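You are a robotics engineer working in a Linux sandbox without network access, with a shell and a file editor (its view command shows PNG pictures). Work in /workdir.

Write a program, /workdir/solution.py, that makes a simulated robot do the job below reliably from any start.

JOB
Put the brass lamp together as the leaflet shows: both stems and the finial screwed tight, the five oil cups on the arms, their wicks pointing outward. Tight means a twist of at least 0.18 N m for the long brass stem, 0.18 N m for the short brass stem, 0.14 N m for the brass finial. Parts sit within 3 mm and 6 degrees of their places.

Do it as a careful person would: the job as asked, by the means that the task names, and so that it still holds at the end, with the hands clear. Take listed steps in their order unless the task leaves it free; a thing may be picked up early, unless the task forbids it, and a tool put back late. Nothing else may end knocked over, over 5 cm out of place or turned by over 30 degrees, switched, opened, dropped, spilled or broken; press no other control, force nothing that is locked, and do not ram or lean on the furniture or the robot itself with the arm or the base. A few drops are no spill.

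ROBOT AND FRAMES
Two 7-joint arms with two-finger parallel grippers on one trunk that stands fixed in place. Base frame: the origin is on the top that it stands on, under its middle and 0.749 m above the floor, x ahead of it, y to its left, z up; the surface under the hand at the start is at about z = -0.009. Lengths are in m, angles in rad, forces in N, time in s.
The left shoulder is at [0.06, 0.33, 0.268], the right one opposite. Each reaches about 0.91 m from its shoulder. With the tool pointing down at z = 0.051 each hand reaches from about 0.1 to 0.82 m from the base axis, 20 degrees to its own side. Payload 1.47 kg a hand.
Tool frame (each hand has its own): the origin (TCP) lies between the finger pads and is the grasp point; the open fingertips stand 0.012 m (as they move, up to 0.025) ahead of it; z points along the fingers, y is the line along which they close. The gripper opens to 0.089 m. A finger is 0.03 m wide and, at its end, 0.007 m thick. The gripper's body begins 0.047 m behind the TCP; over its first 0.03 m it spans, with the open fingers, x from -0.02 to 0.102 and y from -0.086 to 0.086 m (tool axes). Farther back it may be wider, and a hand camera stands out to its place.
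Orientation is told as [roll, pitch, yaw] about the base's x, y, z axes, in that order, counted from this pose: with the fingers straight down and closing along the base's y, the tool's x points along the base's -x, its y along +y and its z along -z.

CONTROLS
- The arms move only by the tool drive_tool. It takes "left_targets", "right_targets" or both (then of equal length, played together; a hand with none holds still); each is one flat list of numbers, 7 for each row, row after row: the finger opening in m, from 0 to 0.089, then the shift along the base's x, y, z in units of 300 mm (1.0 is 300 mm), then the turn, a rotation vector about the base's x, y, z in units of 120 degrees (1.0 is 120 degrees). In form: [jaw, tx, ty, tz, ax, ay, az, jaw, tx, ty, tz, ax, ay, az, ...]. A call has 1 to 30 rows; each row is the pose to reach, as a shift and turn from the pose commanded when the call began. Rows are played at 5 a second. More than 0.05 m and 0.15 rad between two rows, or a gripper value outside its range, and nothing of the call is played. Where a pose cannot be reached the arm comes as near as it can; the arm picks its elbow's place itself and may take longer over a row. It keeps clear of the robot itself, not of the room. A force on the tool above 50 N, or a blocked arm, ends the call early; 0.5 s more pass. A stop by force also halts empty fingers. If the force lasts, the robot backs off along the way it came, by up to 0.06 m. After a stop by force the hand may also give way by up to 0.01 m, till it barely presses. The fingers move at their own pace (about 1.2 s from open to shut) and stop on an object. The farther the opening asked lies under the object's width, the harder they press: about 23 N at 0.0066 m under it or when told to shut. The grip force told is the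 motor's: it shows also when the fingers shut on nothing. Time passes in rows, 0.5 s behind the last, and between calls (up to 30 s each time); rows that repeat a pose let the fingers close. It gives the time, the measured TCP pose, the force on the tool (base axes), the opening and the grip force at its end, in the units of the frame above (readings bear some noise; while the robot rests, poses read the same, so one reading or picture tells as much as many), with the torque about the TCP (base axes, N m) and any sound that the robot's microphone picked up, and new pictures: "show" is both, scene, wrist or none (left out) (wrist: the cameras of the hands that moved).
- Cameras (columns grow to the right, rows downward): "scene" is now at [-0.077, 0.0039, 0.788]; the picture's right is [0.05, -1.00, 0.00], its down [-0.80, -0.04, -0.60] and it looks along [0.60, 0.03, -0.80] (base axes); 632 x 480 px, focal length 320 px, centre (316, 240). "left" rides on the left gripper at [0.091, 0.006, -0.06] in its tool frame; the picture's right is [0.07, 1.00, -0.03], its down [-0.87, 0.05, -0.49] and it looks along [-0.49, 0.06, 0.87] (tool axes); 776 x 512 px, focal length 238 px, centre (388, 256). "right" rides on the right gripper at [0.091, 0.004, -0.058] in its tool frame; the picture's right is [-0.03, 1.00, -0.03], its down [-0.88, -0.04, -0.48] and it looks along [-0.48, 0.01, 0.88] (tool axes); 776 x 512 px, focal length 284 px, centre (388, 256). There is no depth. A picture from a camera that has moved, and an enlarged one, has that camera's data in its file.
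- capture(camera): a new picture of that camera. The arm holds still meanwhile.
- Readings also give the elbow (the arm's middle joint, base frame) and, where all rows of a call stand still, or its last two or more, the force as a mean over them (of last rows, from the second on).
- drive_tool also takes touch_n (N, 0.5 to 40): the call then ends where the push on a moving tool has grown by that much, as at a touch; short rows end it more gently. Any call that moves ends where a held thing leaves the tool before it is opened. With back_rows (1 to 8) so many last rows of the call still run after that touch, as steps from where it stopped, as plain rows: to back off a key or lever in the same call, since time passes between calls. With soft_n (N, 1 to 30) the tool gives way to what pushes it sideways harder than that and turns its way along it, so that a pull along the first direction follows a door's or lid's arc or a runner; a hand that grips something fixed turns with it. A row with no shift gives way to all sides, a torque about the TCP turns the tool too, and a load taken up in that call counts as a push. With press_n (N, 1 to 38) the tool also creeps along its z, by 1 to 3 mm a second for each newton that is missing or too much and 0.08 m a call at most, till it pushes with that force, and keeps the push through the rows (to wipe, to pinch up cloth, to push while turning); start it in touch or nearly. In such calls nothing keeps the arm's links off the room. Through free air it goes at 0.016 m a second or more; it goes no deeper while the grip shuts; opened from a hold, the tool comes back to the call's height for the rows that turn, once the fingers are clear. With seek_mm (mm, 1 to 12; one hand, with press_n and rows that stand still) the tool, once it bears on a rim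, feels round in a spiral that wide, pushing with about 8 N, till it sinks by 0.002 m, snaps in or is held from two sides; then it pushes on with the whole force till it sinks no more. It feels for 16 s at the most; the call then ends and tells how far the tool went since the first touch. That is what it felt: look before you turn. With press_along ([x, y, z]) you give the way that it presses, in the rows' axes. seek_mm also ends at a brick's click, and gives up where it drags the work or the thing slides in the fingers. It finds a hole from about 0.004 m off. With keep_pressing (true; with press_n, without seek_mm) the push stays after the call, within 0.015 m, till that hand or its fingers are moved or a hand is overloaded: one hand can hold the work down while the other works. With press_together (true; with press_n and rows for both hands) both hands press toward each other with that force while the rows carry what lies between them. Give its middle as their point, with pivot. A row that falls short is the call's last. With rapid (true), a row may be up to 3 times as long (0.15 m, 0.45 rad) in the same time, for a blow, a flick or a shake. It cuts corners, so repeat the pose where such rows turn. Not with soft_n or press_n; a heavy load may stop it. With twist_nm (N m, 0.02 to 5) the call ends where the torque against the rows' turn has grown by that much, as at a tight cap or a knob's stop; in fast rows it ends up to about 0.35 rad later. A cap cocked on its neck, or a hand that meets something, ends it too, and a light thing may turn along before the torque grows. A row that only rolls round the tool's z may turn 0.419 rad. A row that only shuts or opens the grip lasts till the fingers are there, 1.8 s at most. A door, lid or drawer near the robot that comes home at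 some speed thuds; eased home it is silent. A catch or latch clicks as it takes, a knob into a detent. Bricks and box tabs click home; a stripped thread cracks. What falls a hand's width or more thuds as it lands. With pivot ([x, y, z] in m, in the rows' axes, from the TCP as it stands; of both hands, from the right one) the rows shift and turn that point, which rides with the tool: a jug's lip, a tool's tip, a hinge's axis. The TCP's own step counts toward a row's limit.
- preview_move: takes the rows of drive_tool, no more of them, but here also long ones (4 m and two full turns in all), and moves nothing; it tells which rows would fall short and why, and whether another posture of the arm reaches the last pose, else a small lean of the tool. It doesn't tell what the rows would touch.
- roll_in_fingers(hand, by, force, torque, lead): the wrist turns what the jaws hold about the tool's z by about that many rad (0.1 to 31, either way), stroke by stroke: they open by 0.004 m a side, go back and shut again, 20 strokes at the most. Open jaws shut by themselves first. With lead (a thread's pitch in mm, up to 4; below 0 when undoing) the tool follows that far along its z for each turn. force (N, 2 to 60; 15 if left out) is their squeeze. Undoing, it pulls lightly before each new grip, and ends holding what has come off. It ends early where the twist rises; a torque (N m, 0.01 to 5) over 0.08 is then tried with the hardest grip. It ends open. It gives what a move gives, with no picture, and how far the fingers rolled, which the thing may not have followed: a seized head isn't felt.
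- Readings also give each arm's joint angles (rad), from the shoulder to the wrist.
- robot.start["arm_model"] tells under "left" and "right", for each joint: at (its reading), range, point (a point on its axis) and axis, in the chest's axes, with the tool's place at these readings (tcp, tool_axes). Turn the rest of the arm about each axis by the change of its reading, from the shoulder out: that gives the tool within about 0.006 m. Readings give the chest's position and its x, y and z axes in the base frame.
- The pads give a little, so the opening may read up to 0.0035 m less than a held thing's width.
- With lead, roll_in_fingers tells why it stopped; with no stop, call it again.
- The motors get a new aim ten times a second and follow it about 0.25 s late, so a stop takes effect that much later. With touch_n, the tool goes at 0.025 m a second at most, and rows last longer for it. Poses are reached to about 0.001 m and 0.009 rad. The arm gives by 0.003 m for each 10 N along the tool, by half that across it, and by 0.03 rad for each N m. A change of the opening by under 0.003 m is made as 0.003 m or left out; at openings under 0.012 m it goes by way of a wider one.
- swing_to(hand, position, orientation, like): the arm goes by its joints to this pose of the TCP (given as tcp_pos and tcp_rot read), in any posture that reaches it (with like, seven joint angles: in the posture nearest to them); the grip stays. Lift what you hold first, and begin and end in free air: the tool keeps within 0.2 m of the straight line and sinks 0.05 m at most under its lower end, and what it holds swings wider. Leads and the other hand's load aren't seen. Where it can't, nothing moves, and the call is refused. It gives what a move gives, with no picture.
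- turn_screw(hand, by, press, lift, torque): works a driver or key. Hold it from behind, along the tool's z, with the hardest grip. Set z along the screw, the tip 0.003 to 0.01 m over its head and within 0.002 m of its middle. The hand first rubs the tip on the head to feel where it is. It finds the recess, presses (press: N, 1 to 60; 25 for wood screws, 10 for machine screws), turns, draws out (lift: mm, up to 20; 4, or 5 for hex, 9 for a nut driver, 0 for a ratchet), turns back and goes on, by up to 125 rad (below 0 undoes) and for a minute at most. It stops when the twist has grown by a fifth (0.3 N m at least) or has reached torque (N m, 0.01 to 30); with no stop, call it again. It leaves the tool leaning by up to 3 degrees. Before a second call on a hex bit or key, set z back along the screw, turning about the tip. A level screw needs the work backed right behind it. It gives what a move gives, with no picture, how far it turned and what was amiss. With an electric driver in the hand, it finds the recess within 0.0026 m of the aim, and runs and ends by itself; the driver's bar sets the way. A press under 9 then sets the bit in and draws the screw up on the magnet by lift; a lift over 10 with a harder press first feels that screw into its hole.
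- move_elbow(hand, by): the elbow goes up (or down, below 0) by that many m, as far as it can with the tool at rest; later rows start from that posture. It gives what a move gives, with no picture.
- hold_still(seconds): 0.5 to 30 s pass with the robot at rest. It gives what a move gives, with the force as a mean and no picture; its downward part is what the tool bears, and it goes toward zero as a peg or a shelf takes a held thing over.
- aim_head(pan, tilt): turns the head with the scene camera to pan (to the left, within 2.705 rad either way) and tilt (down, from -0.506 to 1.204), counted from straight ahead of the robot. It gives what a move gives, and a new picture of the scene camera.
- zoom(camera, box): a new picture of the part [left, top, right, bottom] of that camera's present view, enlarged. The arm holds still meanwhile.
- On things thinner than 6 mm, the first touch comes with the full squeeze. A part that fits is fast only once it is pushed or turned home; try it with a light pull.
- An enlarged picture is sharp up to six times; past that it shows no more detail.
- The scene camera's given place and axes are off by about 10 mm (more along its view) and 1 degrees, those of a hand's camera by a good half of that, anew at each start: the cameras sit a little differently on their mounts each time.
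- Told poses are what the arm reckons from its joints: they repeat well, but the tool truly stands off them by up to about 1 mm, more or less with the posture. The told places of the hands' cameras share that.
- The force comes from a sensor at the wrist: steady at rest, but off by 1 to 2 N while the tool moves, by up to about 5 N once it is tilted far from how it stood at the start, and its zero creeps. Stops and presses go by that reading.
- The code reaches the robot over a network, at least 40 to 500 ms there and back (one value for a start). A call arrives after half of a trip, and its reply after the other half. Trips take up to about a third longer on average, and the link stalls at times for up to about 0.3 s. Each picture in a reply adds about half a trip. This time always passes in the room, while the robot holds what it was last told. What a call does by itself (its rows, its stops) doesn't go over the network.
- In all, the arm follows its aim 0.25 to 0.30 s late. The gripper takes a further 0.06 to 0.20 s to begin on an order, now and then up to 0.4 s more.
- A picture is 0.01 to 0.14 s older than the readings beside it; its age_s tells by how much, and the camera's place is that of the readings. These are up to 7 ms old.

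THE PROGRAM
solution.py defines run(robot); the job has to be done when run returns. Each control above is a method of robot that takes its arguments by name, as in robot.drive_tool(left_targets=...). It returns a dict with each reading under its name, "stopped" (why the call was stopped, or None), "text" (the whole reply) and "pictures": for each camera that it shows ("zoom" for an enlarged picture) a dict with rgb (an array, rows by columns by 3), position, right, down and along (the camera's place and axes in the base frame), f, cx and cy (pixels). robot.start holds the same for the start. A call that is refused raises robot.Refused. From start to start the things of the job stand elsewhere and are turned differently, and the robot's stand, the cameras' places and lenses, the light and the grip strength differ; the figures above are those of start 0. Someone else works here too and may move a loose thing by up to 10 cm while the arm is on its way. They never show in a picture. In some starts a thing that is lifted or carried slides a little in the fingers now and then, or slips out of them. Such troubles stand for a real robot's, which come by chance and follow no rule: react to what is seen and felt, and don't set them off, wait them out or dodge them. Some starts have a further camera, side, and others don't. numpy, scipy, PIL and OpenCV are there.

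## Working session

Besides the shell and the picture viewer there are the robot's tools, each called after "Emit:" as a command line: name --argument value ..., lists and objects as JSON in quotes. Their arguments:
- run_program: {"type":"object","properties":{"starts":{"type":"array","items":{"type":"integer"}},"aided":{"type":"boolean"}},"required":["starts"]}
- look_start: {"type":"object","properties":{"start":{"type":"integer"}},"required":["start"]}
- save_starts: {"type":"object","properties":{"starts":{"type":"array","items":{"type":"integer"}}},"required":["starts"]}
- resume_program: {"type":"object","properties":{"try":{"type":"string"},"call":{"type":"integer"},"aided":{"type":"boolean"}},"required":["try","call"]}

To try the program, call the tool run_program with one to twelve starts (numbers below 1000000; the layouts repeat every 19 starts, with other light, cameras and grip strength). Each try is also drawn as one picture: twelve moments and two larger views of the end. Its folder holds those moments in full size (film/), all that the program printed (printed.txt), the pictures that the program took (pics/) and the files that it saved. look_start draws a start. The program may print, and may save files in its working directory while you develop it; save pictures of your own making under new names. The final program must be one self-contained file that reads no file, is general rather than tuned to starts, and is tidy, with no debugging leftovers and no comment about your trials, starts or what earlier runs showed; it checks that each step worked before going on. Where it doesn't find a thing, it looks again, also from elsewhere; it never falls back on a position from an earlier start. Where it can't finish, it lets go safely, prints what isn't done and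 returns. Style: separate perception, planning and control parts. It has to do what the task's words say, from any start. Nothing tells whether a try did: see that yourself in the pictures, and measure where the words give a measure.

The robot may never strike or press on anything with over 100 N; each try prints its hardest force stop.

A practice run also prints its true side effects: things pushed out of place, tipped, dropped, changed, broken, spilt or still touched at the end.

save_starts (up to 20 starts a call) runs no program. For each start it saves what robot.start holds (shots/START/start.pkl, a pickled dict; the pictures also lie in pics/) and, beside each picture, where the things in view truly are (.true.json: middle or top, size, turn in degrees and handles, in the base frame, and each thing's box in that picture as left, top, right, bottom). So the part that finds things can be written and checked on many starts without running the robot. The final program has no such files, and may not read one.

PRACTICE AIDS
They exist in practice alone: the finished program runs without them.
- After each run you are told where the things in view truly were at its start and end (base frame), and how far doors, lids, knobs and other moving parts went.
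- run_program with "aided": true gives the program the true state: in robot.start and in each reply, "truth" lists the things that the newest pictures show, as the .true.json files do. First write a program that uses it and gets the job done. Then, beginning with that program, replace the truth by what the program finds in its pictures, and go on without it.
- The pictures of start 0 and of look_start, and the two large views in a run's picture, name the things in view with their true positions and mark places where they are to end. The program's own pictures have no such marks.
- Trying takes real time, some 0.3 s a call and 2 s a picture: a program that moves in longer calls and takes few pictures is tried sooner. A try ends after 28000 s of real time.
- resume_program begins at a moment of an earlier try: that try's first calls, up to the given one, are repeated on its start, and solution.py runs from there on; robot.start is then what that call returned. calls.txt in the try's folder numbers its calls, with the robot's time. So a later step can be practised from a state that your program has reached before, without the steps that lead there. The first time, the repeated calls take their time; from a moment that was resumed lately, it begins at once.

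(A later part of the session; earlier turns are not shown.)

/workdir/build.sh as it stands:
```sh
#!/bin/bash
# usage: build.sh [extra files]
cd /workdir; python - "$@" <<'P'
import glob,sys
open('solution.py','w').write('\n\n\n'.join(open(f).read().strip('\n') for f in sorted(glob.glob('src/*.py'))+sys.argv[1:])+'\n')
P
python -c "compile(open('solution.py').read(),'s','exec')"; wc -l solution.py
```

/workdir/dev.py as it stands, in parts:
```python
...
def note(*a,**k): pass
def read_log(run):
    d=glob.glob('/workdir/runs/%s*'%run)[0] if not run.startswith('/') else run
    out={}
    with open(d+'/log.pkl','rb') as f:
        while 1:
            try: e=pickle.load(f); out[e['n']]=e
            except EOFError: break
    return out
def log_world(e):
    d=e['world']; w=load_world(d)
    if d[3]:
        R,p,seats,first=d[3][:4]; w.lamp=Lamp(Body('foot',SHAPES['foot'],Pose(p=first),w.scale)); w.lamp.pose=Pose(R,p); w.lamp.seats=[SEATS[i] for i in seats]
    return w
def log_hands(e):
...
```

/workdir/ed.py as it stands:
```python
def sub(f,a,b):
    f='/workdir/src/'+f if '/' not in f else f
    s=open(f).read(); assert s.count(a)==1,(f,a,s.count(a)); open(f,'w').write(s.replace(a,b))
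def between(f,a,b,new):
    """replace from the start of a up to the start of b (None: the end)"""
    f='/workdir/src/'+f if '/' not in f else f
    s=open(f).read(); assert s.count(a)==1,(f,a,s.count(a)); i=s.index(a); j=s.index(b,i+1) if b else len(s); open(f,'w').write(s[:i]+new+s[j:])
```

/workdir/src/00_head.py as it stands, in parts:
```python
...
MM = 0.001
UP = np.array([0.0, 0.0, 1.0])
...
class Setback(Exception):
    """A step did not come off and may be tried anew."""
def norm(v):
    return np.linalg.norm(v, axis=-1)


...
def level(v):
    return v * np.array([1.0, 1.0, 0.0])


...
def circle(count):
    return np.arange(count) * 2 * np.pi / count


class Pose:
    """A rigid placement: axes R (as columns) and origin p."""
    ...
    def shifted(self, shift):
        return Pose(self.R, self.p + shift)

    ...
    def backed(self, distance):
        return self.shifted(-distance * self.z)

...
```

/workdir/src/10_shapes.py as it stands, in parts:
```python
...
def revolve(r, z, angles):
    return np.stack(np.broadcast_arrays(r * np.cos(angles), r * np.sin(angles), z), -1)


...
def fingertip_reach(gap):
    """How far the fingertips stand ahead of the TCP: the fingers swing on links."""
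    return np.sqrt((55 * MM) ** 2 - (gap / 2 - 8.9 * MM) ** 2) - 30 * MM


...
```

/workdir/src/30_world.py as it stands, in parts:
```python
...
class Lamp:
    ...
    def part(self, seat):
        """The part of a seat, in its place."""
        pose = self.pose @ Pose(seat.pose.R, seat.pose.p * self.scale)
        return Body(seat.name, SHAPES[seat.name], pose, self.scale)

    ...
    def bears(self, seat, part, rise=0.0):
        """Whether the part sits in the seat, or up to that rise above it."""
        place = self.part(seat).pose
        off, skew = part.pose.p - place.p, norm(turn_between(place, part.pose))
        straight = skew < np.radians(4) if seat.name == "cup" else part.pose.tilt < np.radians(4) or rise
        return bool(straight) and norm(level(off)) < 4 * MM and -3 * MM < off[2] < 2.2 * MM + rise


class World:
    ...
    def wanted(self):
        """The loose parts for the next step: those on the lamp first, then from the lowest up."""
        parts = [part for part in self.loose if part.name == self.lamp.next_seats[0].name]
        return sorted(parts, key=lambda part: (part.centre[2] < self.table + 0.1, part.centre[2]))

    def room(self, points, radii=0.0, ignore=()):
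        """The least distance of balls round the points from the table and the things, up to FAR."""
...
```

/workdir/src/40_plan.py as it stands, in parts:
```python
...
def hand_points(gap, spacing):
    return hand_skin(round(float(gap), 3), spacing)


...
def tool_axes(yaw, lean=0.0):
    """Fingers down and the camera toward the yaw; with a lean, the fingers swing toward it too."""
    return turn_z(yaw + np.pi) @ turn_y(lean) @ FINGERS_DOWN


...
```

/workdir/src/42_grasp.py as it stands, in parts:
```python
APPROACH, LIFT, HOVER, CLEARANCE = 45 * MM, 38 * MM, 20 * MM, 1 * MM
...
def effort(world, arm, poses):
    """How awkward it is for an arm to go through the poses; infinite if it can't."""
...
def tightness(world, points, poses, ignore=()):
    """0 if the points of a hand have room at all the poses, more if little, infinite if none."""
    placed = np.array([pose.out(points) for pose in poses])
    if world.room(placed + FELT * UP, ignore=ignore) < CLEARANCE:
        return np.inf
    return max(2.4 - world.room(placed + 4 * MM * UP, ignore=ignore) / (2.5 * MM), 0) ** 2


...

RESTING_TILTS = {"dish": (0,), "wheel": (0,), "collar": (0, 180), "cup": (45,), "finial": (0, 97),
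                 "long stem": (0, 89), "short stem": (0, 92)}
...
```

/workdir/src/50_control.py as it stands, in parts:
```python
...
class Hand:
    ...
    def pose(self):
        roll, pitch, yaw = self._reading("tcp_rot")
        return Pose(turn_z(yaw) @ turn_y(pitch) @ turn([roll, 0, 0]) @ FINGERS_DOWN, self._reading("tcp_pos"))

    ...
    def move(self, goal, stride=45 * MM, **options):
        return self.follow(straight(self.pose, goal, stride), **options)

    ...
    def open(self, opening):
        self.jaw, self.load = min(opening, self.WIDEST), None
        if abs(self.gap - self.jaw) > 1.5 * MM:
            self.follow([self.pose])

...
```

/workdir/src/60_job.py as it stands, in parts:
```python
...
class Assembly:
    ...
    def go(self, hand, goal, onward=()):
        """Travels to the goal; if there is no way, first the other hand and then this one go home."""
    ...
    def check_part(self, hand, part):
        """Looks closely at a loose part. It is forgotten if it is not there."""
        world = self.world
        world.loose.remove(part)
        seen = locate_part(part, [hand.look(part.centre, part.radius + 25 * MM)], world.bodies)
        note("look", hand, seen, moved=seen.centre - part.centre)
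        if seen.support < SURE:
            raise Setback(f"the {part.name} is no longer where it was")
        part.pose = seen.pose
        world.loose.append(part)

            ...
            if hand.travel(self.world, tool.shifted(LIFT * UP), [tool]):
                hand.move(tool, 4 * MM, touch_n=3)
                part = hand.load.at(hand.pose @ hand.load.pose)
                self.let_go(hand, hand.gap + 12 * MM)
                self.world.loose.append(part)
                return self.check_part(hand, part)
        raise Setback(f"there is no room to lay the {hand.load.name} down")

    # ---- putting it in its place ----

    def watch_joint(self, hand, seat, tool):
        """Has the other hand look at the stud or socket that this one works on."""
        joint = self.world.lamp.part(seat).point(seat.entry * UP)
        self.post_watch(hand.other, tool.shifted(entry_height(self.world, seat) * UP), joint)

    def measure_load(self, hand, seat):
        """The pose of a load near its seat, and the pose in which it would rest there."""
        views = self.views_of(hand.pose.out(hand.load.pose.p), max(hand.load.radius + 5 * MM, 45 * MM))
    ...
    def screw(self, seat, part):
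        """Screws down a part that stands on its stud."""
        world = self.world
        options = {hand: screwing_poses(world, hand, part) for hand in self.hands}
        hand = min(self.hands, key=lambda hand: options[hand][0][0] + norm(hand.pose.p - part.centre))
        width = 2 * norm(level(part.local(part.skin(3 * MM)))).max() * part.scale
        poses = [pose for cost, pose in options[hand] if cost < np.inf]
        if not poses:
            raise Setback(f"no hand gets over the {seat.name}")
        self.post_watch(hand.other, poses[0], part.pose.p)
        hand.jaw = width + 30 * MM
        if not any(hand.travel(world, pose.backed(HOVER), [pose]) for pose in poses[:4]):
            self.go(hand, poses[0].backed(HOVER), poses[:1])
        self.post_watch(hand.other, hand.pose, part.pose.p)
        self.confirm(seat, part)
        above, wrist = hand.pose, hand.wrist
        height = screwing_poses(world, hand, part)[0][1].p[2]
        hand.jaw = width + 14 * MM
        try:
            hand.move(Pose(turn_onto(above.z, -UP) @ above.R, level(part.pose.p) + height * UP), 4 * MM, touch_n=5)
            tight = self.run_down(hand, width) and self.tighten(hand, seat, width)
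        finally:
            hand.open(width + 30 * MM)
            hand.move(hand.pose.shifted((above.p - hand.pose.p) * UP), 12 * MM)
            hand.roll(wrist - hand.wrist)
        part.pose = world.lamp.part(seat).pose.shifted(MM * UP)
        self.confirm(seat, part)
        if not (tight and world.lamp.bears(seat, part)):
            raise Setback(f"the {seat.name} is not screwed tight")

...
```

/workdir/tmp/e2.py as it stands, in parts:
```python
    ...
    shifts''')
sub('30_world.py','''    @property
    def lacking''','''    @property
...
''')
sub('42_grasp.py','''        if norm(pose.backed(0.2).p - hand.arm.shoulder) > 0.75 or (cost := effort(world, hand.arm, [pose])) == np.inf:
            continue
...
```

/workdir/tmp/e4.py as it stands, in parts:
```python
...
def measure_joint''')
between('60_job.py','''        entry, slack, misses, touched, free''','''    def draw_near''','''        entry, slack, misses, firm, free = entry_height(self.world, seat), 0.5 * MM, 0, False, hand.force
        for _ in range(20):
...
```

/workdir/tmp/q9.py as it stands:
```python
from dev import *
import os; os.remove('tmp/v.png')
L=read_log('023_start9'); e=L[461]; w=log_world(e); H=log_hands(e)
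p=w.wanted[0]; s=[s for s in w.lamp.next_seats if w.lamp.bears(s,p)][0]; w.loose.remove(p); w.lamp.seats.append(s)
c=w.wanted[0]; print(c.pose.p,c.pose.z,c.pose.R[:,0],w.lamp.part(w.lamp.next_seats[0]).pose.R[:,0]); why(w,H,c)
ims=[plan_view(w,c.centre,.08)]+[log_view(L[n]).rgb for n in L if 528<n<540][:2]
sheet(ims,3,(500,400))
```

```bash
cd /workdir && touch tmp/v.png; python tmp/q9.py 2>&1 | tail -20; sed -n '/^def why/,/^def /p' dev.py; cat exp/dbg.py
```

```text
[ 0.4624  0.2421 -0.0047] [-0.1258  0.8008  0.5855] [0.9918 0.1156 0.055 ] [ 0.288  -0.9576  0.    ]
left {'tight': 1314, 'pick': 30} placeable 0 []
right {'tight': 1314, 'pick': 30} placeable 0 []
def why(w,H,part,holds=None,seats=None):
    seats=seats or w.lamp.next_seats
    for h in H:
        ok={}; c=Counter()
        for g in grasps(part,holds or HOLDS[part.name]):
            t=tightness(w,hand_points(g.opening,3*MM),[g.tool],[part])
            if t==np.inf: c['tight']+=1; continue
            if g.kind in ok and part.name!='cup': continue
            if pick_cost(w,h,g)==np.inf: c['pick']+=1; continue
            c['picked']+=1; ok[g.kind if part.name!='cup' else g]=plan_placing(w,h,part.at(g.pose.inverse()),g.width+.01,[part])[0]
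        print(h.name,dict(c),'placeable',sum(v<np.inf for v in ok.values()),[(k[0].place[2],k[1],k[2]) for k in ok if isinstance(k,tuple)][:12])
def plan_view(w,centre,half=.15,size=500,extra=()):
import pickle,time,traceback
np.set_printoptions(precision=2,suppress=True,linewidth=250)
_J=[]; _TRUTH=[]; _N=[0]
_KEY={'foot':'foot','dish':'dish','collar':'collar','wheel':'wheel','cup':'oil cup','long stem':'long','short stem':'short','finial':'finial','lamp':'foot'}
def note(tag,hand=None,part=None,**k):
    r=_J[0].hands[0].link.readings; o='%4d %5.0f %-7s'%(_N[0],r['time'],tag)
    if hand: o+=' %s p%s F%s g%.1f/%.0f'%(hand.name[0],(hand.pose.p*1e3).round(1),hand.force.round(1),hand.gap*1e3,r[hand.name+'_grip_force'])
    if part:
        o+=' <%s s%.2f t%.1f'%(part.name,part.support,np.degrees(part.pose.tilt))
        c=[t for t in _TRUTH if _KEY[part.name] in t['name']]
        if c:
            t=min(c,key=lambda t:norm(t['centre']-part.centre)); o+=' T%s t%d y%d'%((np.array(t['centre'])*1e3).round().astype(int),t['tilt'],t['yaw'])
            if part.shape.round: o+=' e%s'%((part.centre-t['centre'])*1e3).round(1)
        o+='>'
    for a,v in k.items(): o+=' %s=%s'%(a,v[:70] if isinstance(v,str) else v if v is None else np.round(np.multiply(v,1e3),2))
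    say(o)
def say(*a):
    with open('notes.txt','a') as f: print(*a,file=f)
def dump_world(w):
    def kind(b): return len(b.shape.solids) if b.name=='tray' else b.shape.solids[0][0].profile/MM if b.name=='clutter' else None
    return w.table,w.scale,[[(b.name,kind(b),b.pose.R,b.pose.p,b.scale) for b in L] for L in (w.fixtures,w.loose)],w.lamp and (w.lamp.pose.R,w.lamp.pose.p,[SEATS.index(s) for s in w.lamp.seats],w.lamp.first_place)
def _state():
    j=_J[0]
    return dict(world=dump_world(j.world),readings={k:v for k,v in j.hands[0].link.readings.items() if k not in('pictures',)},hands=[dict(jaw=h.jaw,mount=(h.lens.mount.R,h.lens.mount.p),wood=h.lens.wood,told=(h.told_camera.R,h.told_camera.p),f=h.wide.f,load=h.load and (h.load.name,h.load.pose.R,h.load.pose.p)) for h in j.hands])
_init=Assembly.__init__
def _i(s,r): _init(s,r); _J.append(s)
Assembly.__init__=_i
_call=Link.call
def _c(s,control,**a):
    r=_call(s,control,**a); _N[0]+=1
    if r.get('truth') and r.get('pictures'): _TRUTH[:]=r['truth']+[t for t in _TRUTH if t['name'] not in [u['name'] for u in r['truth']]]
    extra=[x for x in r['text'].split('\n') if not x.startswith(('left_','right_','chest','time','head','stops so far')) and 'joints allow' not in x and x.strip()]
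    if extra and control not in ('zoom','capture'): say('      #',_N[0],control,' | '.join(x.split('; the commanded')[0] for x in extra)[:200])
    if control in('zoom','capture') and _J:
        p=dict(list(r['pictures'].values())[0]); p['rgb']=cv2.imencode('.png',p['rgb'])[1]
        with open('log.pkl','ab') as f: pickle.dump(dict(n=_N[0],cam=a['camera'],pic=p,**_state()),f)
    return r
Link.call=_c
```

View /workdir/tmp/v.png

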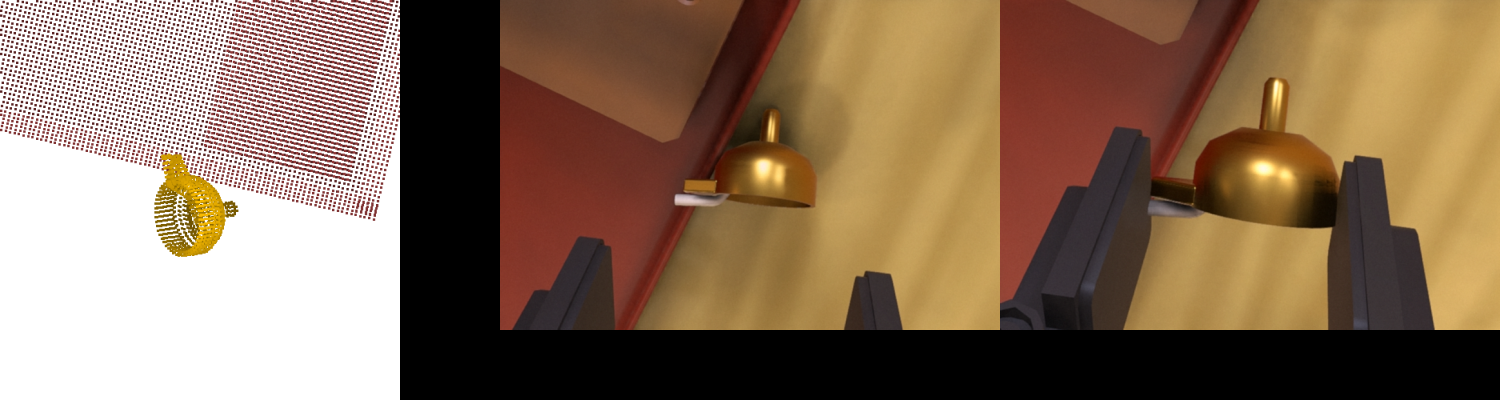

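```bash
cd /workdir && for k in "long stem" "short stem" finial; do echo "== $k"; for f in runs/02[0-3]_start*/notes.txt; do grep -E "confirm.*<$k" $f | sed -E 's/.*s(0\.[0-9]+|1\.00) t([0-9.]+).* e(\[[^]]*\])> off=(\[[^]]*\]).*/s\1 e\3 off\4/' | sed -E 's/ +/ /g' | awk -v f=$(basename $(dirname $f)) '{a=a" | "$0} END{if(a)print f a}'; done; done | cut -c1-220; cat src/34_track.py
```

```text
== long stem
020_start0 | s0.70 e[ 0.2 0.6 -0.1] off[-0.09 0.1 4.34] | s0.74 e[ 0.4 0.5 -0.2] off[-0.11 -0.08 4.2 ] | s0.73 e[-0.1 0.7 -0.2] off[-0.09 -0.16 0.18]
020_start2 | s0.68 e[0.4 0.3 0.7] off[ 0.59 -0.34 4.09] | s0.67 e[0.3 0.4 0.7] off[-0.3 -0.11 4.07] | s0.66 e[0.1 0.3 0.5] off[-0.33 -0.25 0.91]
020_start22 | s0.77 e[0.1 0.7 0.2] off[-0.25 -0.11 4.32] | s0.73 e[ 0.1 0.2 -0.1] off[-0.51 -0.12 4.02] | s0.71 e[-0.5 0.2 -0.9] off[-0.54 -0.11 0.2 ]
020_start7 | s0.75 e[ 0.6 -0.3 0.1] off[-0.67 -0.46 4.2 ] | s0.69 e[ 0.4 -0.3 0.1] off[-0.3 -0.64 4.18] | s0.65 e[ 0.7 -0.2 -0.6] off[-0.28 -0.53 0.48]
022_start16 | s0.75 e[-0.8 0. -0.5] off[0.18 0.22 4.75] | s0.73 e[-0.4 0.7 -0.6] off[0.3 0.51 4.69] | s0.72 e[-0.4 0.8 -0.8] off[0.19 0.32 0.43]
022_start26 | s0.77 e[-0.3 -0.2 0.2] off[-0.68 -0.08 4.25] | s0.72 e[0. 0.1 0.2] off[-0.36 -0.04 4.21] | s0.69 e[-0.5 1. -0.2] off[0.05 0.24 0.8 ]
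022_start3 | s0.76 e[-0.1 -0.3 0.3] off[-0.4 0.12 4.46] | s0.75 e[-0.1 -0.1 0.1] off[-0.43 0.58 4.27] | s0.72 e[ 0.5 -0. -0.5] off[-0.59 0.46 0.63]
022_start5 | s0.72 e[-0.7 0.4 -0.1] off[ 0. -0.3 5.61] | s0.70 e[-0.7 0.6 -0.1] off[-0.06 -0.16 5.57] | s0.70 e[-0.8 0.1 0.5] off[-0.2 -0.3 1.12]
023_start1 | s0.73 e[ 0.6 1.4 -0. ] off[0.02 0.4 5.54] | s0.66 e[-0.4 0.1 -0.6] off[0.22 0.06 4.94] | s0.63 e[-1.2 -0.3 0.2] off[0.28 0.11 0.71]
023_start11 | s0.69 e[-0. 0.2 -0.8] off[-1.31 0.71 4.08] | s0.74 e[ 0.5 -0.3 -0.9] off[-0.42 -0.14 3.98] | s0.73 e[ 0.1 -0.1 -0.7] off[-0.54 -0.03 0.22]
023_start12 | s0.67 e[-0.2 -0.1 -0.4] off[-0.62 0.23 4.63] | s0.68 e[ 0.1 -0.5 -0.6] off[-0.59 -0.01 4.41] | s0.63 e[-0. -0.1 -0.6] off[-0.56 -0.13 0.42]
023_start14 | s0.75 e[ 1. -0.4 0.7] off[ 0.4 -0.77 5.61] | s0.72 e[ 0.6 -0.3 0.3] off[ 0.04 -0.65 5.19] | s0.69 e[ 0.2 0.4 -0.3] off[-0.29 -0.74 0.59]
023_start8 | s0.71 e[ 0. 0.1 -0.4] off[ 0.23 -0.25 3.73] | s0.71 e[-0.5 0.3 -0.4] off[0.45 0.35 3.72] | s0.67 e[-0.8 -0. 0.3] off[0.4 0.34 0.4 ]
023_start9 | s0.74 e[ 0.5 0.2 -0.7] off[ 0.16 -0.82 4. ] | s0.72 e[ 0.3 0.3 -1.2] off[ 0.46 -0.64 3.44] | s0.69 e[ 0.1 0.6 -1.6] off[ 0.37 -0.68 0.08]
== short stem
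020_start0 | s0.76 e[-0.8 0.9 -0.1] off[0.18 0.18 4.12] | s0.69 e[-1. 1.2 0.3] off[ 0.25 -0.11 4.53] | s0.67 e[-0.3 0.6 -0.5] off[ 0.09 0.05 -0.29]
020_start2 | s0.69 e[-0.3 0.3 0.4] off[-0.96 0.01 3.85] | s0.67 e[-0.3 1. 1.2] off[-0.07 0.59 4.64] | s0.66 e[0.6 0.7 0.8] off[-0.02 0.62 1.28]
020_start22 | s0.72 e[-0.6 0.9 0.2] off[-0.33 0. 4.29] | s0.69 e[-0.1 0.2 0. ] off[ 0.38 -0.38 4.05] | s0.66 e[-0.2 0.4 -0.7] off[ 0.24 -0.14 0.33]
020_start7 | s0.74 e[ 1.2 -0.3 -0.6] off[0.62 0.48 3.87] | s0.71 e[ 0.6 -0.6 -0.2] off[-0.18 -0.5 4.19] | s0.68 e[ 0.5 -0.8 0.5] off[-0.16 -0.48 0.96]
022_start16 | s0.73 e[-0.1 0.6 -0.2] off[ 0.55 -0.18 4.76] | s0.71 e[0.2 1.4 0.1] off[-0.15 -0.23 5.05] | s0.68 e[0.1 1.6 0.2] off[-0.56 0.1 1.16]
022_start26 | s0.75 e[-0.6 0.5 -0.6] off[-0.64 0.23 3.59] | s0.74 e[-0.5 0.9 0.4] off[-0.62 0.3 4.59] | s0.70 e[-0.1 0. 0.9] off[-0.57 0.19 1.13]
022_start3 | s0.73 e[ 0.2 0.6 -0. ] off[-0.56 0.55 4. ] | s0.71 e[0.4 0. 0.4] off[ 0.38 -0.34 4.39] | s0.69 e[ 0.8 -0.3 -0.3] off[ 0.45 -0.27 0.72]
022_start5 | s0.27 e[0.5 0. 5.9] off[ 0.14 -0.66 11.23]
023_start1 | s0.66 e[ 0.3 0.5 -0.7] off[ 0.24 -0.51 4.9 ] | s0.69 e[ 0.3 0.6 -0.4] off[-0.3 0.43 5.25] | s0.64 e[0.6 0.4 0.3] off[-0.18 0.51 0.95]
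023_start11 | s0.76 e[0.1 0.6 0.2] off[0.3 0.07 4.66] | s0.70 e[0.8 0.5 0.4] off[-0.39 0.4 4.91] | s0.70 e[0.1 0.3 1. ] off[-0.48 1.03 1.45]
023_start12 | s0.68 e[-0.5 -0.4 -0.7] off[-0.61 -0.12 4.25] | s0.67 e[-0.3 -0.4 0.1] off[-0.09 0.58 5.11] | s0.65 e[ 0.5 -0.3 0.2] off[-0.51 0.49 1.15]
023_start14 | s0.74 e[-0.1 0.8 -0. ] off[-0.38 1.35 5.55] | s0.72 e[0.6 0.7 0.3] off[-0.49 0.57 5.89] | s0.70 e[2. 0.4 1.3] off[-0.06 1.13 1.86]
023_start8 | s0.73 e[ 0.2 -0.2 -0. ] off[-0.49 0.32 3.51] | s0.68 e[-0.3 0.3 0.5] off[ 0.45 -0.41 4.04] | s0.65 e[-0.2 -0.2 0.2] off[ 0.38 -0.4 0.66]
023_start9 | s0.67 e[0. 1.4 0.4] off[-0.41 -0.9 4.67] | s0.71 e[-0.2 1.3 -0.1] off[-0.37 0.59 4.16] | s0.66 e[-0. 0.7 -0.4] off[-0.43 0.62 0.88]
== finial
020_start0 | s0.75 e[-0.8 0.9 -0.4] off[-0.6 -0.39 6.6 ] | s0.67 e[-1.3 0.9 -0.1] off[ 0.33 -0.36 6.88] | s0.63 e[-1.2 0.6 0. ] off[ 0.53 -0.59 1.05]
020_start2 | s0.68 e[-0.4 0.2 -0.1] off[ 0.32 -0.41 6.56] | s0.69 e[-0.5 -0.5 1.4] off[-0.9 -0.2 7.99] | s0.63 e[-0.1 -1.1 0.9] off[-0.36 -0.13 1.48]
020_start22 | s0.67 e[-0.5 1.2 0.6] off[-0.35 -0.56 8.27] | s0.69 e[-0. 0.5 -0.2] off[0.08 0.03 7.49] | s0.66 e[0.3 0.6 0.1] off[0.06 0.06 0.8 ]
020_start7 | s0.71 e[-0.1 -0.3 0.2] off[-0.72 -0.13 7.92] | s0.74 e[0.2 0. 0. ] off[0.04 0.15 7.72] | s0.70 e[-0.1 0.4 0.5] off[0.07 0.36 1.18]
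022_start16 | s0.69 e[-0.5 1.6 -0.5] off[-0.55 0.47 7.45] | s0.72 e[-0.2 1.9 -0.2] off[-0.55 0.49 7.77] | s0.63 e[-0.2 1. 0.6] off[-0.62 0.72 1.52]
022_start26 | s0.73 e[-0.2 0.6 0.8] off[-0.36 0.34 8.13] | s0.74 e[ 0.6 -0.5 1. ] off[ 0.42 -0.3 8.31] | s0.64 e[1. 0.1 0.5] off[ 0.17 -0.2 0.86]
022_start3 | s0.62 e[0.1 0.9 1. ] off[-0.42 -0.54 8.83] | s0.69 e[1. 0.7 0.2] off[0.13 0.31 8. ] | s0.65 e[0.6 1.2 1.3] off[0.59 0.42 2.06]
023_start1 | s0.71 e[-0.3 0.8 -0.2] off[-0.81 -0.45 7.35] | s0.69 e[0. 0.4 0.4] off[0. 0.43 7.92] | s0.65 e[0.7 0.3 0.5] off[-0. 0.94 1.04]
023_start11 | s0.71 e[ 0.3 1.5 -0.1] off[-0.8 0.77 10.3 ] | s0.69 e[-0.3 0.8 0.3] off[ 0.07 0.37 10.66] | s0.67 e[0.6 1. 0.4] off[0.29 0.87 1.73]
023_start12 | s0.66 e[ 0.5 1.3 -0.2] off[-0.17 1.7 9.86] | s0.65 e[0.3 0.4 0.4] off[ 0.02 0.55 10.48] | s0.58 e[0.4 1.1 1.1] off[-0.25 0.8 2.14]
023_start14 | s0.70 e[0.4 0.6 0.8] off[-0.49 0.34 8.19] | s0.70 e[ 0.3 -0.3 1.1] off[0.07 0.36 8.47] | s0.66 e[ 0.3 -0.1 1.4] off[0.05 0.95 1.8 ]
023_start8 | s0.73 e[ 0. -0.9 1. ] off[-0.03 -1.55 8.59] | s0.69 e[-0.1 -0.8 1.7] off[-0.24 -0.62 9.31] | s0.66 e[-0.1 -1.7 1.3] off[-0.45 -0.94 1.84]
023_start9 | s0.74 e[-0.6 1.1 -0.3] off[-1.08 0.1 7.96] | s0.70 e[0.2 1. 0.5] off[-0.01 0.29 8.72] | s0.66 e[0.1 0.4 0.1] off[0.08 0.66 1.31]
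SURE, DOUBTFUL = 0.45, 0.27


def best_fit(body, poses, doubt, views, others, reaches, enough=SURE):
    """The body fitted from one of several poses: the first that is sure enough, or else the best."""
    trials = []
    for pose in poses:
        trials.append(body.at(pose))
        Fit({trials[-1]: doubt}, views, others).run(*reaches)
        if trials[-1].support > enough:
            break
    return max(trials, key=lambda trial: trial.support)


def locate_lamp(world, views):
    """Finds the lamp anew, which may have been pushed or turned. Tells whether it was seen."""
    lamp, others = world.lamp, world.loose + world.leaflet
    shifts = sorted(Map((0, 0, 0), (0.1, 0.1), 25 * MM).points.reshape(-1, 3), key=norm)
    whole = best_fit(lamp.whole, map(lamp.pose.shifted, shifts), SLIDING, views, others, (18, 10, 5, 2))
    if whole.support < DOUBTFUL:
        return False
    lamp.pose = Pose(lamp.pose.R, level(whole.pose.p) + lamp.pose.p * UP)
    if SEAT_OF["wheel"] in lamp.seats:
        wheel = lamp.part(SEAT_OF["wheel"])
        poses = [wheel.pose @ Pose(turn_z(yaw)) for yaw in np.radians((0, -12, 12, -24, 24, -36))]
        wheel = best_fit(wheel, poses, SLIDING, views, lamp.parts([SEAT_OF["wheel"]]), (6, 4, 2), enough=1)
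        lamp.pose = Pose(turn_z(heading(wheel.pose.R[:, 0])), lamp.pose.p)
    return True


def locate_part(part, views, others):
    """A loose part near the place where it was last seen. One that lies on its side may have rolled."""
    rolls = (0, 0.25, -0.25, 0.5, -0.5, 0.75, -0.75, 1, -1) if part.shape.round and part.pose.tilt > 1 else (0,)
    sideways = unit(np.cross(UP, part.pose.z))
    poses = [part.pose.shifted(roll * 25 * MM * sideways) for roll in rolls]
    return best_fit(part, poses, KNOWN, views, others, (6, 4, 2, 1.2), enough=0.55)


def locate_load(tool, load, views, others):
    """The part that a hand holds, which may have slid or swung between the pads."""
    pose, pads = tool @ load.pose, tool.out((0, 0, 16 * MM))
    poses = [pose.turned(turn(swing * tool.R[:, 1]), pads).shifted(-sag * UP)
             for swing in (0, 0.3, -0.3, 0.6, -0.6) for sag in (0, 7 * MM)]
    return best_fit(load, poses, HELD, views, others, (6, 4, 2, 1.2))


def locate_seated(lamp, views, seat, likely=()):
    """The part on the stud or in the socket of a seat: in a likely pose, or else at any height and turn."""
    part = lamp.part(seat)
    poses = [part.pose @ Pose(turn_z(spin), rise * UP)
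             for rise in np.arange(0, seat.entry, 4 * MM) for spin in spins(seat.name)]
    return best_fit(part, [*likely, *poses], HELD, views, lamp.parts(), (4, 2.5, 1.5), enough=0.52)


def measure_joint(world, views, seat, part, doubt=FREE):
    """Fits a part and its host in the same views, so that the cameras' errors drop out of the
    step between them. If little of the host shows, the whole lamp stands in for it. Tells
    whether both were seen."""
    lamp, whole = world.lamp, world.lamp.whole
    Fit({whole: SLIDING}, views, [part]).run(6, 3)
    host = lamp.part(SEAT_OF[seat.host])
    host.pose = whole.pose @ lamp.pose.inverse() @ host.pose
    guess = host.at(host.pose)
    fit = Fit({host: SLIDING, part: doubt}, views, lamp.parts([SEAT_OF[seat.host]])).run(2, 1.2, 1.2)
    if max(whole.support, host.support) < DOUBTFUL:
        return False
    lamp.follow(host if fit.weights(host).sum() > 40 else guess)
    return part.support > DOUBTFUL
```

```bash
cd /workdir && python - <<'P'
import glob,re,numpy as np
np.set_printoptions(precision=2,suppress=True,linewidth=200)
for tag in ('confirm','inspect'):
  for k in ('dish','collar','wheel','cup'):
    O=[];T=[];S=[]
    for f in glob.glob('runs/02[0-3]_start*/notes.txt'):
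        for l in open(f):
            if f' {tag}' in l and '<'+k in l:
                m=re.search(r's([\d.]+) t.*off=\[([^]]*)\] turn=\[([^]]*)\]',l)
                S.append(float(m[1]));O.append(np.array(m[2].split(),float));T.append(np.array(m[3].split(),float))
    if O:
        O=np.array(O);T=np.array(T)
        print(tag,k,len(O),'z',np.percentile(O[:,2],[0,10,50,90,100]),'xy',np.percentile(np.hypot(O[:,0],O[:,1]),[50,90,100]),'tilt',np.percentile(np.hypot(T[:,0],T[:,1]),[50,90,100]),'yaw',np.percentile(abs(T[:,2]),[50,90,100]) if k=='cup' else '','sup',np.percentile(S,[0,10,50]))
P
ls runs/023_start12; tail -30 runs/023_start12/printed.txt | cut -c1-200
```

```text
confirm dish 14 z [0.63 0.66 0.81 1.11 1.25] xy [0.61 0.87 1.24] tilt [0.1  0.32 0.43] yaw  sup [0.63 0.63 0.66]
confirm collar 14 z [-0.35 -0.16 -0.04  0.01  0.03] xy [0.59 0.69 0.72] tilt [0.13 0.27 0.31] yaw  sup [0.67 0.67 0.72]
confirm wheel 13 z [0.15 0.26 0.38 0.6  0.99] xy [0.4  0.67 1.2 ] tilt [0.11 0.23 0.24] yaw  sup [0.63 0.65 0.68]
confirm cup 63 z [-1.21 -0.97 -0.65 -0.52 -0.48] xy [0.39 0.54 0.68] tilt [0.31 1.2  1.36] yaw [0.24 0.65 4.25] sup [0.58 0.64 0.67]
inspect cup 65 z [-2.22 -1.42 -0.85 -0.41  0.05] xy [0.46 1.09 2.28] tilt [0.49 0.8  1.38] yaw [0.42 1.23 4.08] sup [0.52 0.54 0.57]
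calls.txt
film
film.png
log.pkl
notes.txt
pics
printed.txt
solution.py
The lamp is put together.
```

```bash
cd /workdir && cat > tmp/e40.py <<'P'
from ed import *
sub('30_world.py','-3 * MM < off[2] < 2.2 * MM + rise','-4 * MM < off[2] < 2.2 * MM + rise')
sub('60_job.py','if not (tight and world.lamp.bears(seat, part)):','if not (tight and world.lamp.bears(seat, part, MM)):')
sub('42_grasp.py','''RESTING_TILTS = {''','''def plan_nudging(world, hands, part):
    """A hand, and the poses between which its shut fingers push a hemmed-in part into the open. None if
    there are none."""
    skin, points, options = part.skin(3 * MM), hand_points(0, 3 * MM), []
    for bearing, share in itertools.product(circle(16), (0.3, 0.5, 0.7)):
        way, height = revolve(1, 0, bearing), part.lowest + share * np.ptp(skin[:, 2])
        rooms = [world.room(skin + length * MM * way + 4 * MM * UP, ignore=[part]) for length in (10, 20, 30, 40)]
        ring = level(part.centre + 25 * MM * way) + revolve(part.radius + 12 * MM, part.lowest + 8 * MM, circle(24))
        crowding = np.mean([world.room(point, ignore=[part]) < 5 * MM for point in ring])
        behind = ((skin[skin[:, 2] > height] - part.centre) @ way).min() - 11 * MM
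        for hand, side in itertools.product(hands, (-1, 1)) if min(rooms) > MM else ():
            first = Pose(tool_axes(bearing + side * np.pi / 2),
                         level(part.centre + behind * way) + (height + fingertip_reach(0)) * UP)
            poses = [first.backed(APPROACH), first, first.shifted(15 * MM * way), first.shifted(30 * MM * way)]
            cost = 10 * crowding + share + tightness(world, points, poses, [part]) + effort(world, hand.arm, poses)
            options += [(cost + 4 * norm(part.centre - hand.home.p), hand, first, poses[-1])] * (cost < np.inf)
    return min(options, key=lambda option: option[0])[1:] if options else None


RESTING_TILTS = {''')
sub('60_job.py','''    # ---- putting it in its place ----
''','''    def nudge(self, hand, first, last):
        hand.jaw = 0.0
        self.go(hand, first.backed(APPROACH), [first, last])
        if not hand.move(first, 4 * MM, touch_n=5):
            hand.move(last, 4 * MM, touch_n=8)
        hand.move(hand.pose.backed(APPROACH), 12 * MM)

    # ---- putting it in its place ----
''')
sub('60_job.py','''        world.loose.remove(part)
        raise Setback(f"there is no way to take the {part.name}")''','''        if part.lowest < world.table + 25 * MM and (plan := plan_nudging(world, self.hands, part)):
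            note("nudge", plan[0], way=plan[2].p - plan[1].p)
            self.nudge(*plan)
        world.loose.remove(part)
        raise Setback(f"there was no way to take the {part.name}")''')
P
python tmp/e40.py; sed -i 's/options += \[(cost + 4 \* norm(part.centre - hand.home.p), hand, first, poses\[-1\])\] \* (cost < np.inf)/if cost < np.inf:\n                options.append((cost + 4 * norm(part.centre - hand.home.p), hand, first, poses[-1]))/' src/42_grasp.py
cat > tmp/q9b.py <<'P'
from dev import *
import time
L=read_log('023_start9'); e=L[461]; w=log_world(e); H=log_hands(e)
p=w.wanted[0]; s=[s for s in w.lamp.next_seats if w.lamp.bears(s,p)][0]; w.loose.remove(p); w.lamp.seats.append(s)
c=w.wanted[0]; t=time.time()
h,a,b=plan_nudging(w,H,c); print(time.time()-t,h.name,c.centre,a.p,b.p,w.table)
P
python tmp/q9b.py
```

```text
1.809290885925293 left [0.4655 0.2556 0.005 ] [0.4868 0.2468 0.0394] [0.4591 0.2583 0.0394] -0.006596217064917891
```

```bash
cd /workdir && cat src/32_find.py
```

```text
class Map:
    """A grid of points on a level plane: rows go along x, columns along y."""

    def __init__(self, centre, half, cell):
        self.centre, self.cell, self.middle = np.array(centre), cell, np.ceil(np.divide(half, cell))
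        self.points = self.place(np.moveaxis(np.indices((2 * self.middle + 1).astype(int)), 0, -1))

    def place(self, cells):
        return self.centre + (cells - self.middle) @ np.eye(2, 3) * self.cell

    def colours(self, view):
        """The view's channels at the points, less those of the bare table; NaN where unseen."""
        pixels = view.pixels(self.points).clip(-1e4, 1e4).astype(np.float32)
        colours = channels(view.sample(pixels, self.cell / abs(view.pixel_size(self.centre))))
        colours[cv2.remap(view.free, pixels / view.COARSE, None, cv2.INTER_NEAREST) == 0] = np.nan
        return colours - view.lens.wood

    def yellowness(self, view, known=()):
        """How much like brass the points look, where none of the known bodies accounts for it."""
        yellow = np.nan_to_num(self.colours(view)[..., YELLOW], nan=0.1).clip(-0.25, 0.5)
        brass = yellow > 0.11
        yellow[brass] *= view.sees(behind(self.points[brass], view.camera.p), known)
        return yellow


def table_map(views, height):
    """The table from above: in each cell the median of what the views show there."""
    grid = Map((0.5, 0, height), (0.36, 0.66), 3 * MM)
    layers = np.array([grid.colours(view) for view in views])
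    for lens in {view.lens for view in views}:
        own = [view.lens is lens for view in views]
        colours = layers[own][:, np.abs(grid.points[:, 0, 0] - 0.53) < 0.17].reshape(-1, 3)
        bare = np.median(colours[colours[:, RED] < np.nanpercentile(colours[:, RED], 25) + 0.15], 0)
        lens.wood, layers[own] = lens.wood + bare, layers[own] - bare
    middle = np.isfinite(layers).sum(0, keepdims=True) // 2
    return grid, np.take_along_axis(np.sort(layers, 0), middle, 0)[0]


def thick_spots(mask, least):
    """Middles and radii of the largest discs that fit into a mask, one beside the other."""
    depth = cv2.distanceTransform(np.pad(mask, 1).astype(np.uint8), cv2.DIST_L2, 5)[1:-1, 1:-1].copy()
    while (radius := depth.max()) >= least:
        row, column = np.unravel_index(depth.argmax(), depth.shape)
        yield np.array([row, column]), radius
        cv2.circle(depth, (int(column), int(row)), int(1.5 * radius + least), 0, -1)


def calibrate_roughly(world, views):
    """The two big discs of brass, the foot and the dish, give the cameras' mounts, the table's
    height and the size of the parts."""
    grid, colours = table_map(views, world.table + 5 * MM)
    brass = ndimage.binary_fill_holes(colours[..., YELLOW] > 0.15)
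    spots = [grid.place(cell) for cell, _ in thick_spots(brass, 30 * MM / grid.cell)][:2]
    if len(spots) < 2:
        raise Setback("the foot and the dish are not both in sight")
    trials, told = [], {view.lens: view.lens.mount for view in views}
    for order in (spots, spots[::-1]):
        discs = [Body(name, SHAPES[name], Pose(p=level(spot) + height * UP), world.scale)
                 for name, spot, height in zip(("foot", "dish"), order, (0, 4 * MM))]
        Fit(dict.fromkeys(discs, UPRIGHT), views, calibrate=True).run(24, 16, 10, 6, 3)
        trials.append((sum(disc.support for disc in discs), discs, {lens: lens.mount for lens in told}))
        for lens, mount in told.items():
            lens.mount = mount
    _, world.loose, mounts = max(trials, key=lambda trial: trial[0])
    for lens, mount in mounts.items():
        lens.mount = mount
    world.table, world.scale = world.loose[0].pose.p[2], world.loose[0].scale


def stencil(body, grid, eye):
    """Weights for the cells of a map: 1 where the eye would see the body's brass, and below 0 on
    its wick and on a band of ground round it, such that they add up to nothing."""
    tops = np.full((2, *grid.points.shape[:2]), -1.0)
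    for top, brass in zip(tops, (True, False)):
        points = body.point(body.shape.skin(0.8 * grid.cell, brass))
        flat = eye[:2] + (points - eye)[:, :2] * ((eye[2] - grid.centre[2]) / (eye[2] - points[:, 2:]))
        cells = ((flat - grid.centre[:2]) / grid.cell + grid.middle + 0.5).clip(0, 2 * grid.middle).astype(int)
        np.maximum.at(top.ravel(), cells[:, 0] * top.shape[1] + cells[:, 1], points[:, 2])
    whole, brass = tops.max(0) > -1, tops[0] > tops[1]
    ground = (cv2.dilate(whole.astype(np.uint8), np.ones((7, 7))) - whole) + 3.0 * (whole & ~brass)
    return (brass - ground * brass.sum() / max(ground.sum(), 1)).astype(np.float32)


BRASS_CONTRAST, CELL = 0.12, 1.5 * MM


def brass_gain(body, view, known):
    """How much brass of a view the body explains, less the ground that it covers wrongly."""
    grid = Map(body.centre, [1.5 * body.radius + 6 * MM] * 2, CELL)
    weights = stencil(body, grid, view.camera.p)
    return float((weights * grid.yellowness(view, known)).sum() - BRASS_CONTRAST * (weights > 0).sum())


def spins(name):
    """Turns of a part about its axis that make it look different."""
    return {"wheel": circle(45)[:9], "cup": circle(14)}.get(name, [0])


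@lru_cache(None)
def lies(name):
    """The ways that a part can lie, in groups of one tilt."""
    tilts = {"foot": (0,), "dish": (0, 180), "collar": (0, 90), "wheel": (0, 180), "finial": (0, 97),
             "cup": (0, 27, 51, 70, 92, 180)}.get(name, (0, 90))
    return [[turn_z(yaw) @ turn_y(np.radians(tilt)) @ turn_z(spin) for spin in spins(name)
             for yaw in circle(1 if tilt % 180 == 0 else 16 if name == "cup" else 40)] for tilt in tilts]


def guesses(world, view, spot, names):
    """Parts, each in its best place for each way to lie, that would look like the brass at a spot."""
    found, floor = [], world.floor(spot)
    seat = max(world.floor(spot, 15 * MM) - PEG * world.scale, world.table)
    ray = (view.camera.p - spot) / (view.camera.p - spot)[2]
    for name in names:
        body = Body(name, SHAPES[name], Pose(), world.scale)
        grid = Map(spot, [1.2 * body.radius + 6 * MM] * 2, CELL)
        picture = Map(spot, (2 * grid.middle - 0.5) * CELL, CELL).yellowness(view, world.parts)
        for group in lies(name):
            matches = []
            for R in group:
                body.pose = Pose(R)
                height = (seat if name == "cup" and R[2, 2] > 0.99 else floor) + body.centre[2] - body.lowest
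                body.pose = Pose(R, spot + (height - spot[2]) * ray - body.centre)
                weights = stencil(body, grid, view.camera.p)
                gains = cv2.matchTemplate(picture, weights, cv2.TM_CCORR) - BRASS_CONTRAST * (weights > 0).sum()
                gains *= weights[::-1, ::-1] > 0
                best = np.unravel_index(gains.argmax(), gains.shape)
                matches.append((gains[best], body.at(body.pose.shifted(grid.place(best) - spot))))
            kept = []
            for gain, match in sorted(matches, key=lambda pair: -pair[0])[:40]:
                if len(kept) < 4 and all(norm(turn_between(match.pose, other.pose)) > 0.9 for _, other in kept):
                    kept.append((gain, match))
            found += kept
    found.sort(key=lambda pair: -pair[0])
    return [body for gain, body in found[:14] if gain > max(0.6 * found[0][0], 12)]


def best_views(views, point, count):
    """The views that show a point largest and most from above."""
    seeing = [view for view in views if view.sees(point + 15 * MM * revolve(1, 0, circle(5))).all()]
    return sorted(seeing, key=lambda view: view.pixel_size(point) / unit(view.camera.p - point)[2] ** 3)[:count]


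def merit(world, views, body):
    """How well a fitted part explains the views. It counts less if it would float, be sunk in the
    table or in another part, or lie upside down."""
    if body.support < DOUBTFUL:
        return 0.0
    gain = np.mean([brass_gain(body, view, world.parts) for view in views])
    skin = body.skin(3 * MM)
    sunk = [world.table - body.lowest] + [-other.distance(skin).min() for other in world.parts]
    gap = max(world.room(skin), *sunk, 3 * MM) - 3 * MM
    return body.support ** 2 * gain * np.exp(-gap / (4 * MM)) * (0.5 if body.pose.tilt > 2.4 else 1)


def lookalikes(body):
    """The body turned about its middle in the ways that a fit can mistake for each other."""
    turns = [turn([np.pi, 0, 0])] + [turn_z(spin) for spin in circle(8)[1:] if body.name == "cup"]
    middle = body.point(body.shape.centre * UP)
    return [body.at(body.pose.turned(body.pose.R @ R @ body.pose.R.T, middle)) for R in turns]


def recognise(world, views, view, spot, names):
    """The parts that could explain the brass at a spot: for each name, the merit and the body."""
    views, readings = best_views(views, spot, 4) or [view], {}

    def consider(body):
        Fit({body: RESTING}, views, world.bodies).run(6, 4, 2)
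        score = merit(world, views, body)
        if score > readings.get(body.name, (3,))[0]:
            readings[body.name] = score, body

    for seed in list(dict.fromkeys([view, *views]))[:3]:
        for guess in guesses(world, seed, spot, names):
            consider(guess)
        if any(body.support > 0.5 for _, body in readings.values()):
            break
    for guess in lookalikes(max(readings.values(), key=lambda reading: reading[0])[1]) if readings else ():
        consider(guess)
    return readings


def brass_spots(world, view):
    """Points where a view shows brass that no known body accounts for, with the radius of each patch."""
    eye = view.camera.p
    grid = Map((*eye[:2], world.table + 18 * MM), [0.85 * (eye[2] - world.table)] * 2, 2 * MM)
    brass = grid.yellowness(view, world.parts + world.leaflet) > 0.24
    brass = cv2.morphologyEx(np.uint8(brass), cv2.MORPH_CLOSE, np.ones((3, 3)))
    return [(grid.place(cell), radius * grid.cell) for cell, radius in thick_spots(brass, 5 * MM / grid.cell)]


def find_parts(world, views):
    """Adds to the world the parts that it lacks and that the views show."""
    def covered(view, spot):
        ray = spot + np.linspace(-30 * MM, 80 * MM, 45)[:, None] * unit(view.camera.p - spot)
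        return any(body.distance(ray).min() < 4 * MM for body in world.parts)

    spots = [(min(radius, 12 * MM) * unit(view.camera.p - spot)[2] ** 6, view, spot) for view in views
             for spot, radius in brass_spots(world, view) if best_views([view], spot, 1)]
    lacking, known, found, misses = world.lacking, len(world.loose), [], []
    for _, view, spot in sorted(spots, key=lambda entry: -entry[0]):
        if not covered(view, spot) and sum(norm(spot - miss) < 25 * MM for miss in misses) < 2:
            if readings := recognise(world, views, view, spot, lacking):
                found.append(readings)
                world.loose.append(max(readings.values(), key=lambda reading: reading[0])[1])
            else:
                misses.append(spot)
    names = list(lacking.elements())
    merits = np.reshape([readings.get(name, (0,))[0] for readings in found for name in names], (-1, len(names)))
    pairs = zip(*optimize.linear_sum_assignment(np.sqrt(merits), maximize=True))
    world.loose[known:] = [found[row][names[column]][1] for row, column in pairs if merits[row, column]]


def best_outline(grid, picture, depth, yaws):
    """The place where a map's picture steps up most at an outline, and the height of that step.
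    The outline is given by a function that tells how deep within it a point lies."""
    window, best = Map((0, 0, 0), (0.25, 0.25), grid.cell), (0.0, None)
    for yaw in yaws:
        inward = depth(*np.moveaxis(window.points @ turn_z(yaw), -1, 0)[:2])
        inside, outside = (inward > 0) & (inward < 10 * MM), (inward < 0) & (inward > -10 * MM)
        steps = cv2.filter2D(np.nan_to_num(picture), -1, inside / inside.sum() - outside / outside.sum(),
                             borderType=cv2.BORDER_CONSTANT)
        cell = np.unravel_index(steps.argmax(), steps.shape)
        if steps[cell] > best[0]:
            best = steps[cell], Pose(turn_z(yaw), level(grid.place(cell)))
    return best


def find_trays(world, views, grid, colours):
    """The red trays, each with the rack or the pegs on it."""
    def depth(x, y):
        return np.minimum(0.12 * world.scale - np.abs(x), 0.14 * world.scale - np.abs(y))

    redness = (colours[..., RED] - 0.2).clip(-0.1, 0.1)
    for _ in range(2):
        step, pose = best_outline(grid, redness, depth, circle(180)[:90])
        if step < 0.05:
            break
        tray = Body("tray", TRAY_HULL, pose.shifted(world.table * UP), world.scale)
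        Fit({tray: SLIDING}, views).run(8, 5, 3)
        redness[tray.distance(grid.points) < 12 * MM] = 0
        fittings = [Body("fitting", shape, tray.pose @ Pose(turn_z(yaw)), world.scale)
                    for shape in (RACK, PEGS) for yaw in (0, np.pi)]
        for fitting in fittings:
            Fit({fitting: NEARLY_FIXED}, views).run(3)
        fitting = max(fittings, key=lambda body: body.support)
        yield Body("tray", Shape(TRAY, fitting.shape), fitting.pose, world.scale)


def find_leaflet(world, views, grid, colours):
    """The leaflet, found by its lower edge: the line where the table gives way to white paper."""
    def depth(x, y):
        return np.where(x > -0.04, np.minimum(-x, 0.21 - np.abs(y)), 1)

    pale = (-colours[..., YELLOW] - colours[..., RED] - 0.15).clip(-0.15, 0.15)
    step, pose = best_outline(grid, pale, depth, np.radians(np.arange(-40, 41, 2)))
    if step > 0.05:
        sheet = Body("leaflet", LEAFLET, pose.shifted(world.table * UP))
        Fit({sheet: SLIDING}, views).run(14, 8, 4)
        yield Body("leaflet", LEAFLET_STAND, sheet.pose)


def find_clutter(world, grid, colours):
    """Posts that stand for whatever else lies on the table."""
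    wood = ndimage.binary_opening(colours[..., RED] > -0.1, np.ones((7, 7)))
    foreign = (colours[..., RED] < -0.2) & np.maximum.accumulate(wood[::-1])[::-1]
    for body in world.fixtures:
        foreign &= body.distance(grid.points) > (50 if body.name == "leaflet" else 10) * MM
    for cell, radius in thick_spots(foreign, 15 * MM / grid.cell):
        wide = radius * grid.cell / MM + 10
        post = Lathe((0, 0), (wide, 0), (wide, 60), (0.7 * wide, 110), (0, 110))
        yield Body("clutter", Shape(post), Pose(p=level(grid.place(cell)) + world.table * UP))


def find_fixtures(world, views):
    grid, colours = table_map(views, world.table + 10 * MM)
    world.fixtures = [*find_trays(world, views, grid, colours), *find_leaflet(world, views, grid, colours)]
    world.fixtures += list(find_clutter(world, grid, colours))


def read_table(world, views):
    """Finds all that is on the table in views from above. The first time, this also calibrates."""
    world.loose = []
    if not world.lamp:
        calibrate_roughly(world, views)
    elif not locate_lamp(world, views):
        raise Setback("the lamp is not in sight")
    find_fixtures(world, views)
    find_parts(world, views)
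    if not world.lamp:
        foot = world.loose[0]
        doubts = dict.fromkeys(world.loose, FREE) | {foot: UPRIGHT}
        Fit(doubts, views, world.fixtures, calibrate=True).run(5, 3, 2, 1.5)
        if foot.support < DOUBTFUL:
            raise Setback("the lamp's foot is not in sight")
        for fixture in world.fixtures:
            fixture.pose = fixture.pose.shifted((foot.pose.p[2] - world.table) * UP)
        world.table, world.scale, world.lamp = foot.pose.p[2], foot.scale, Lamp(world.loose.pop(0))
```

```bash
cd /workdir && ./build.sh exp/dbg.py
```

```text
2288 solution.py
```

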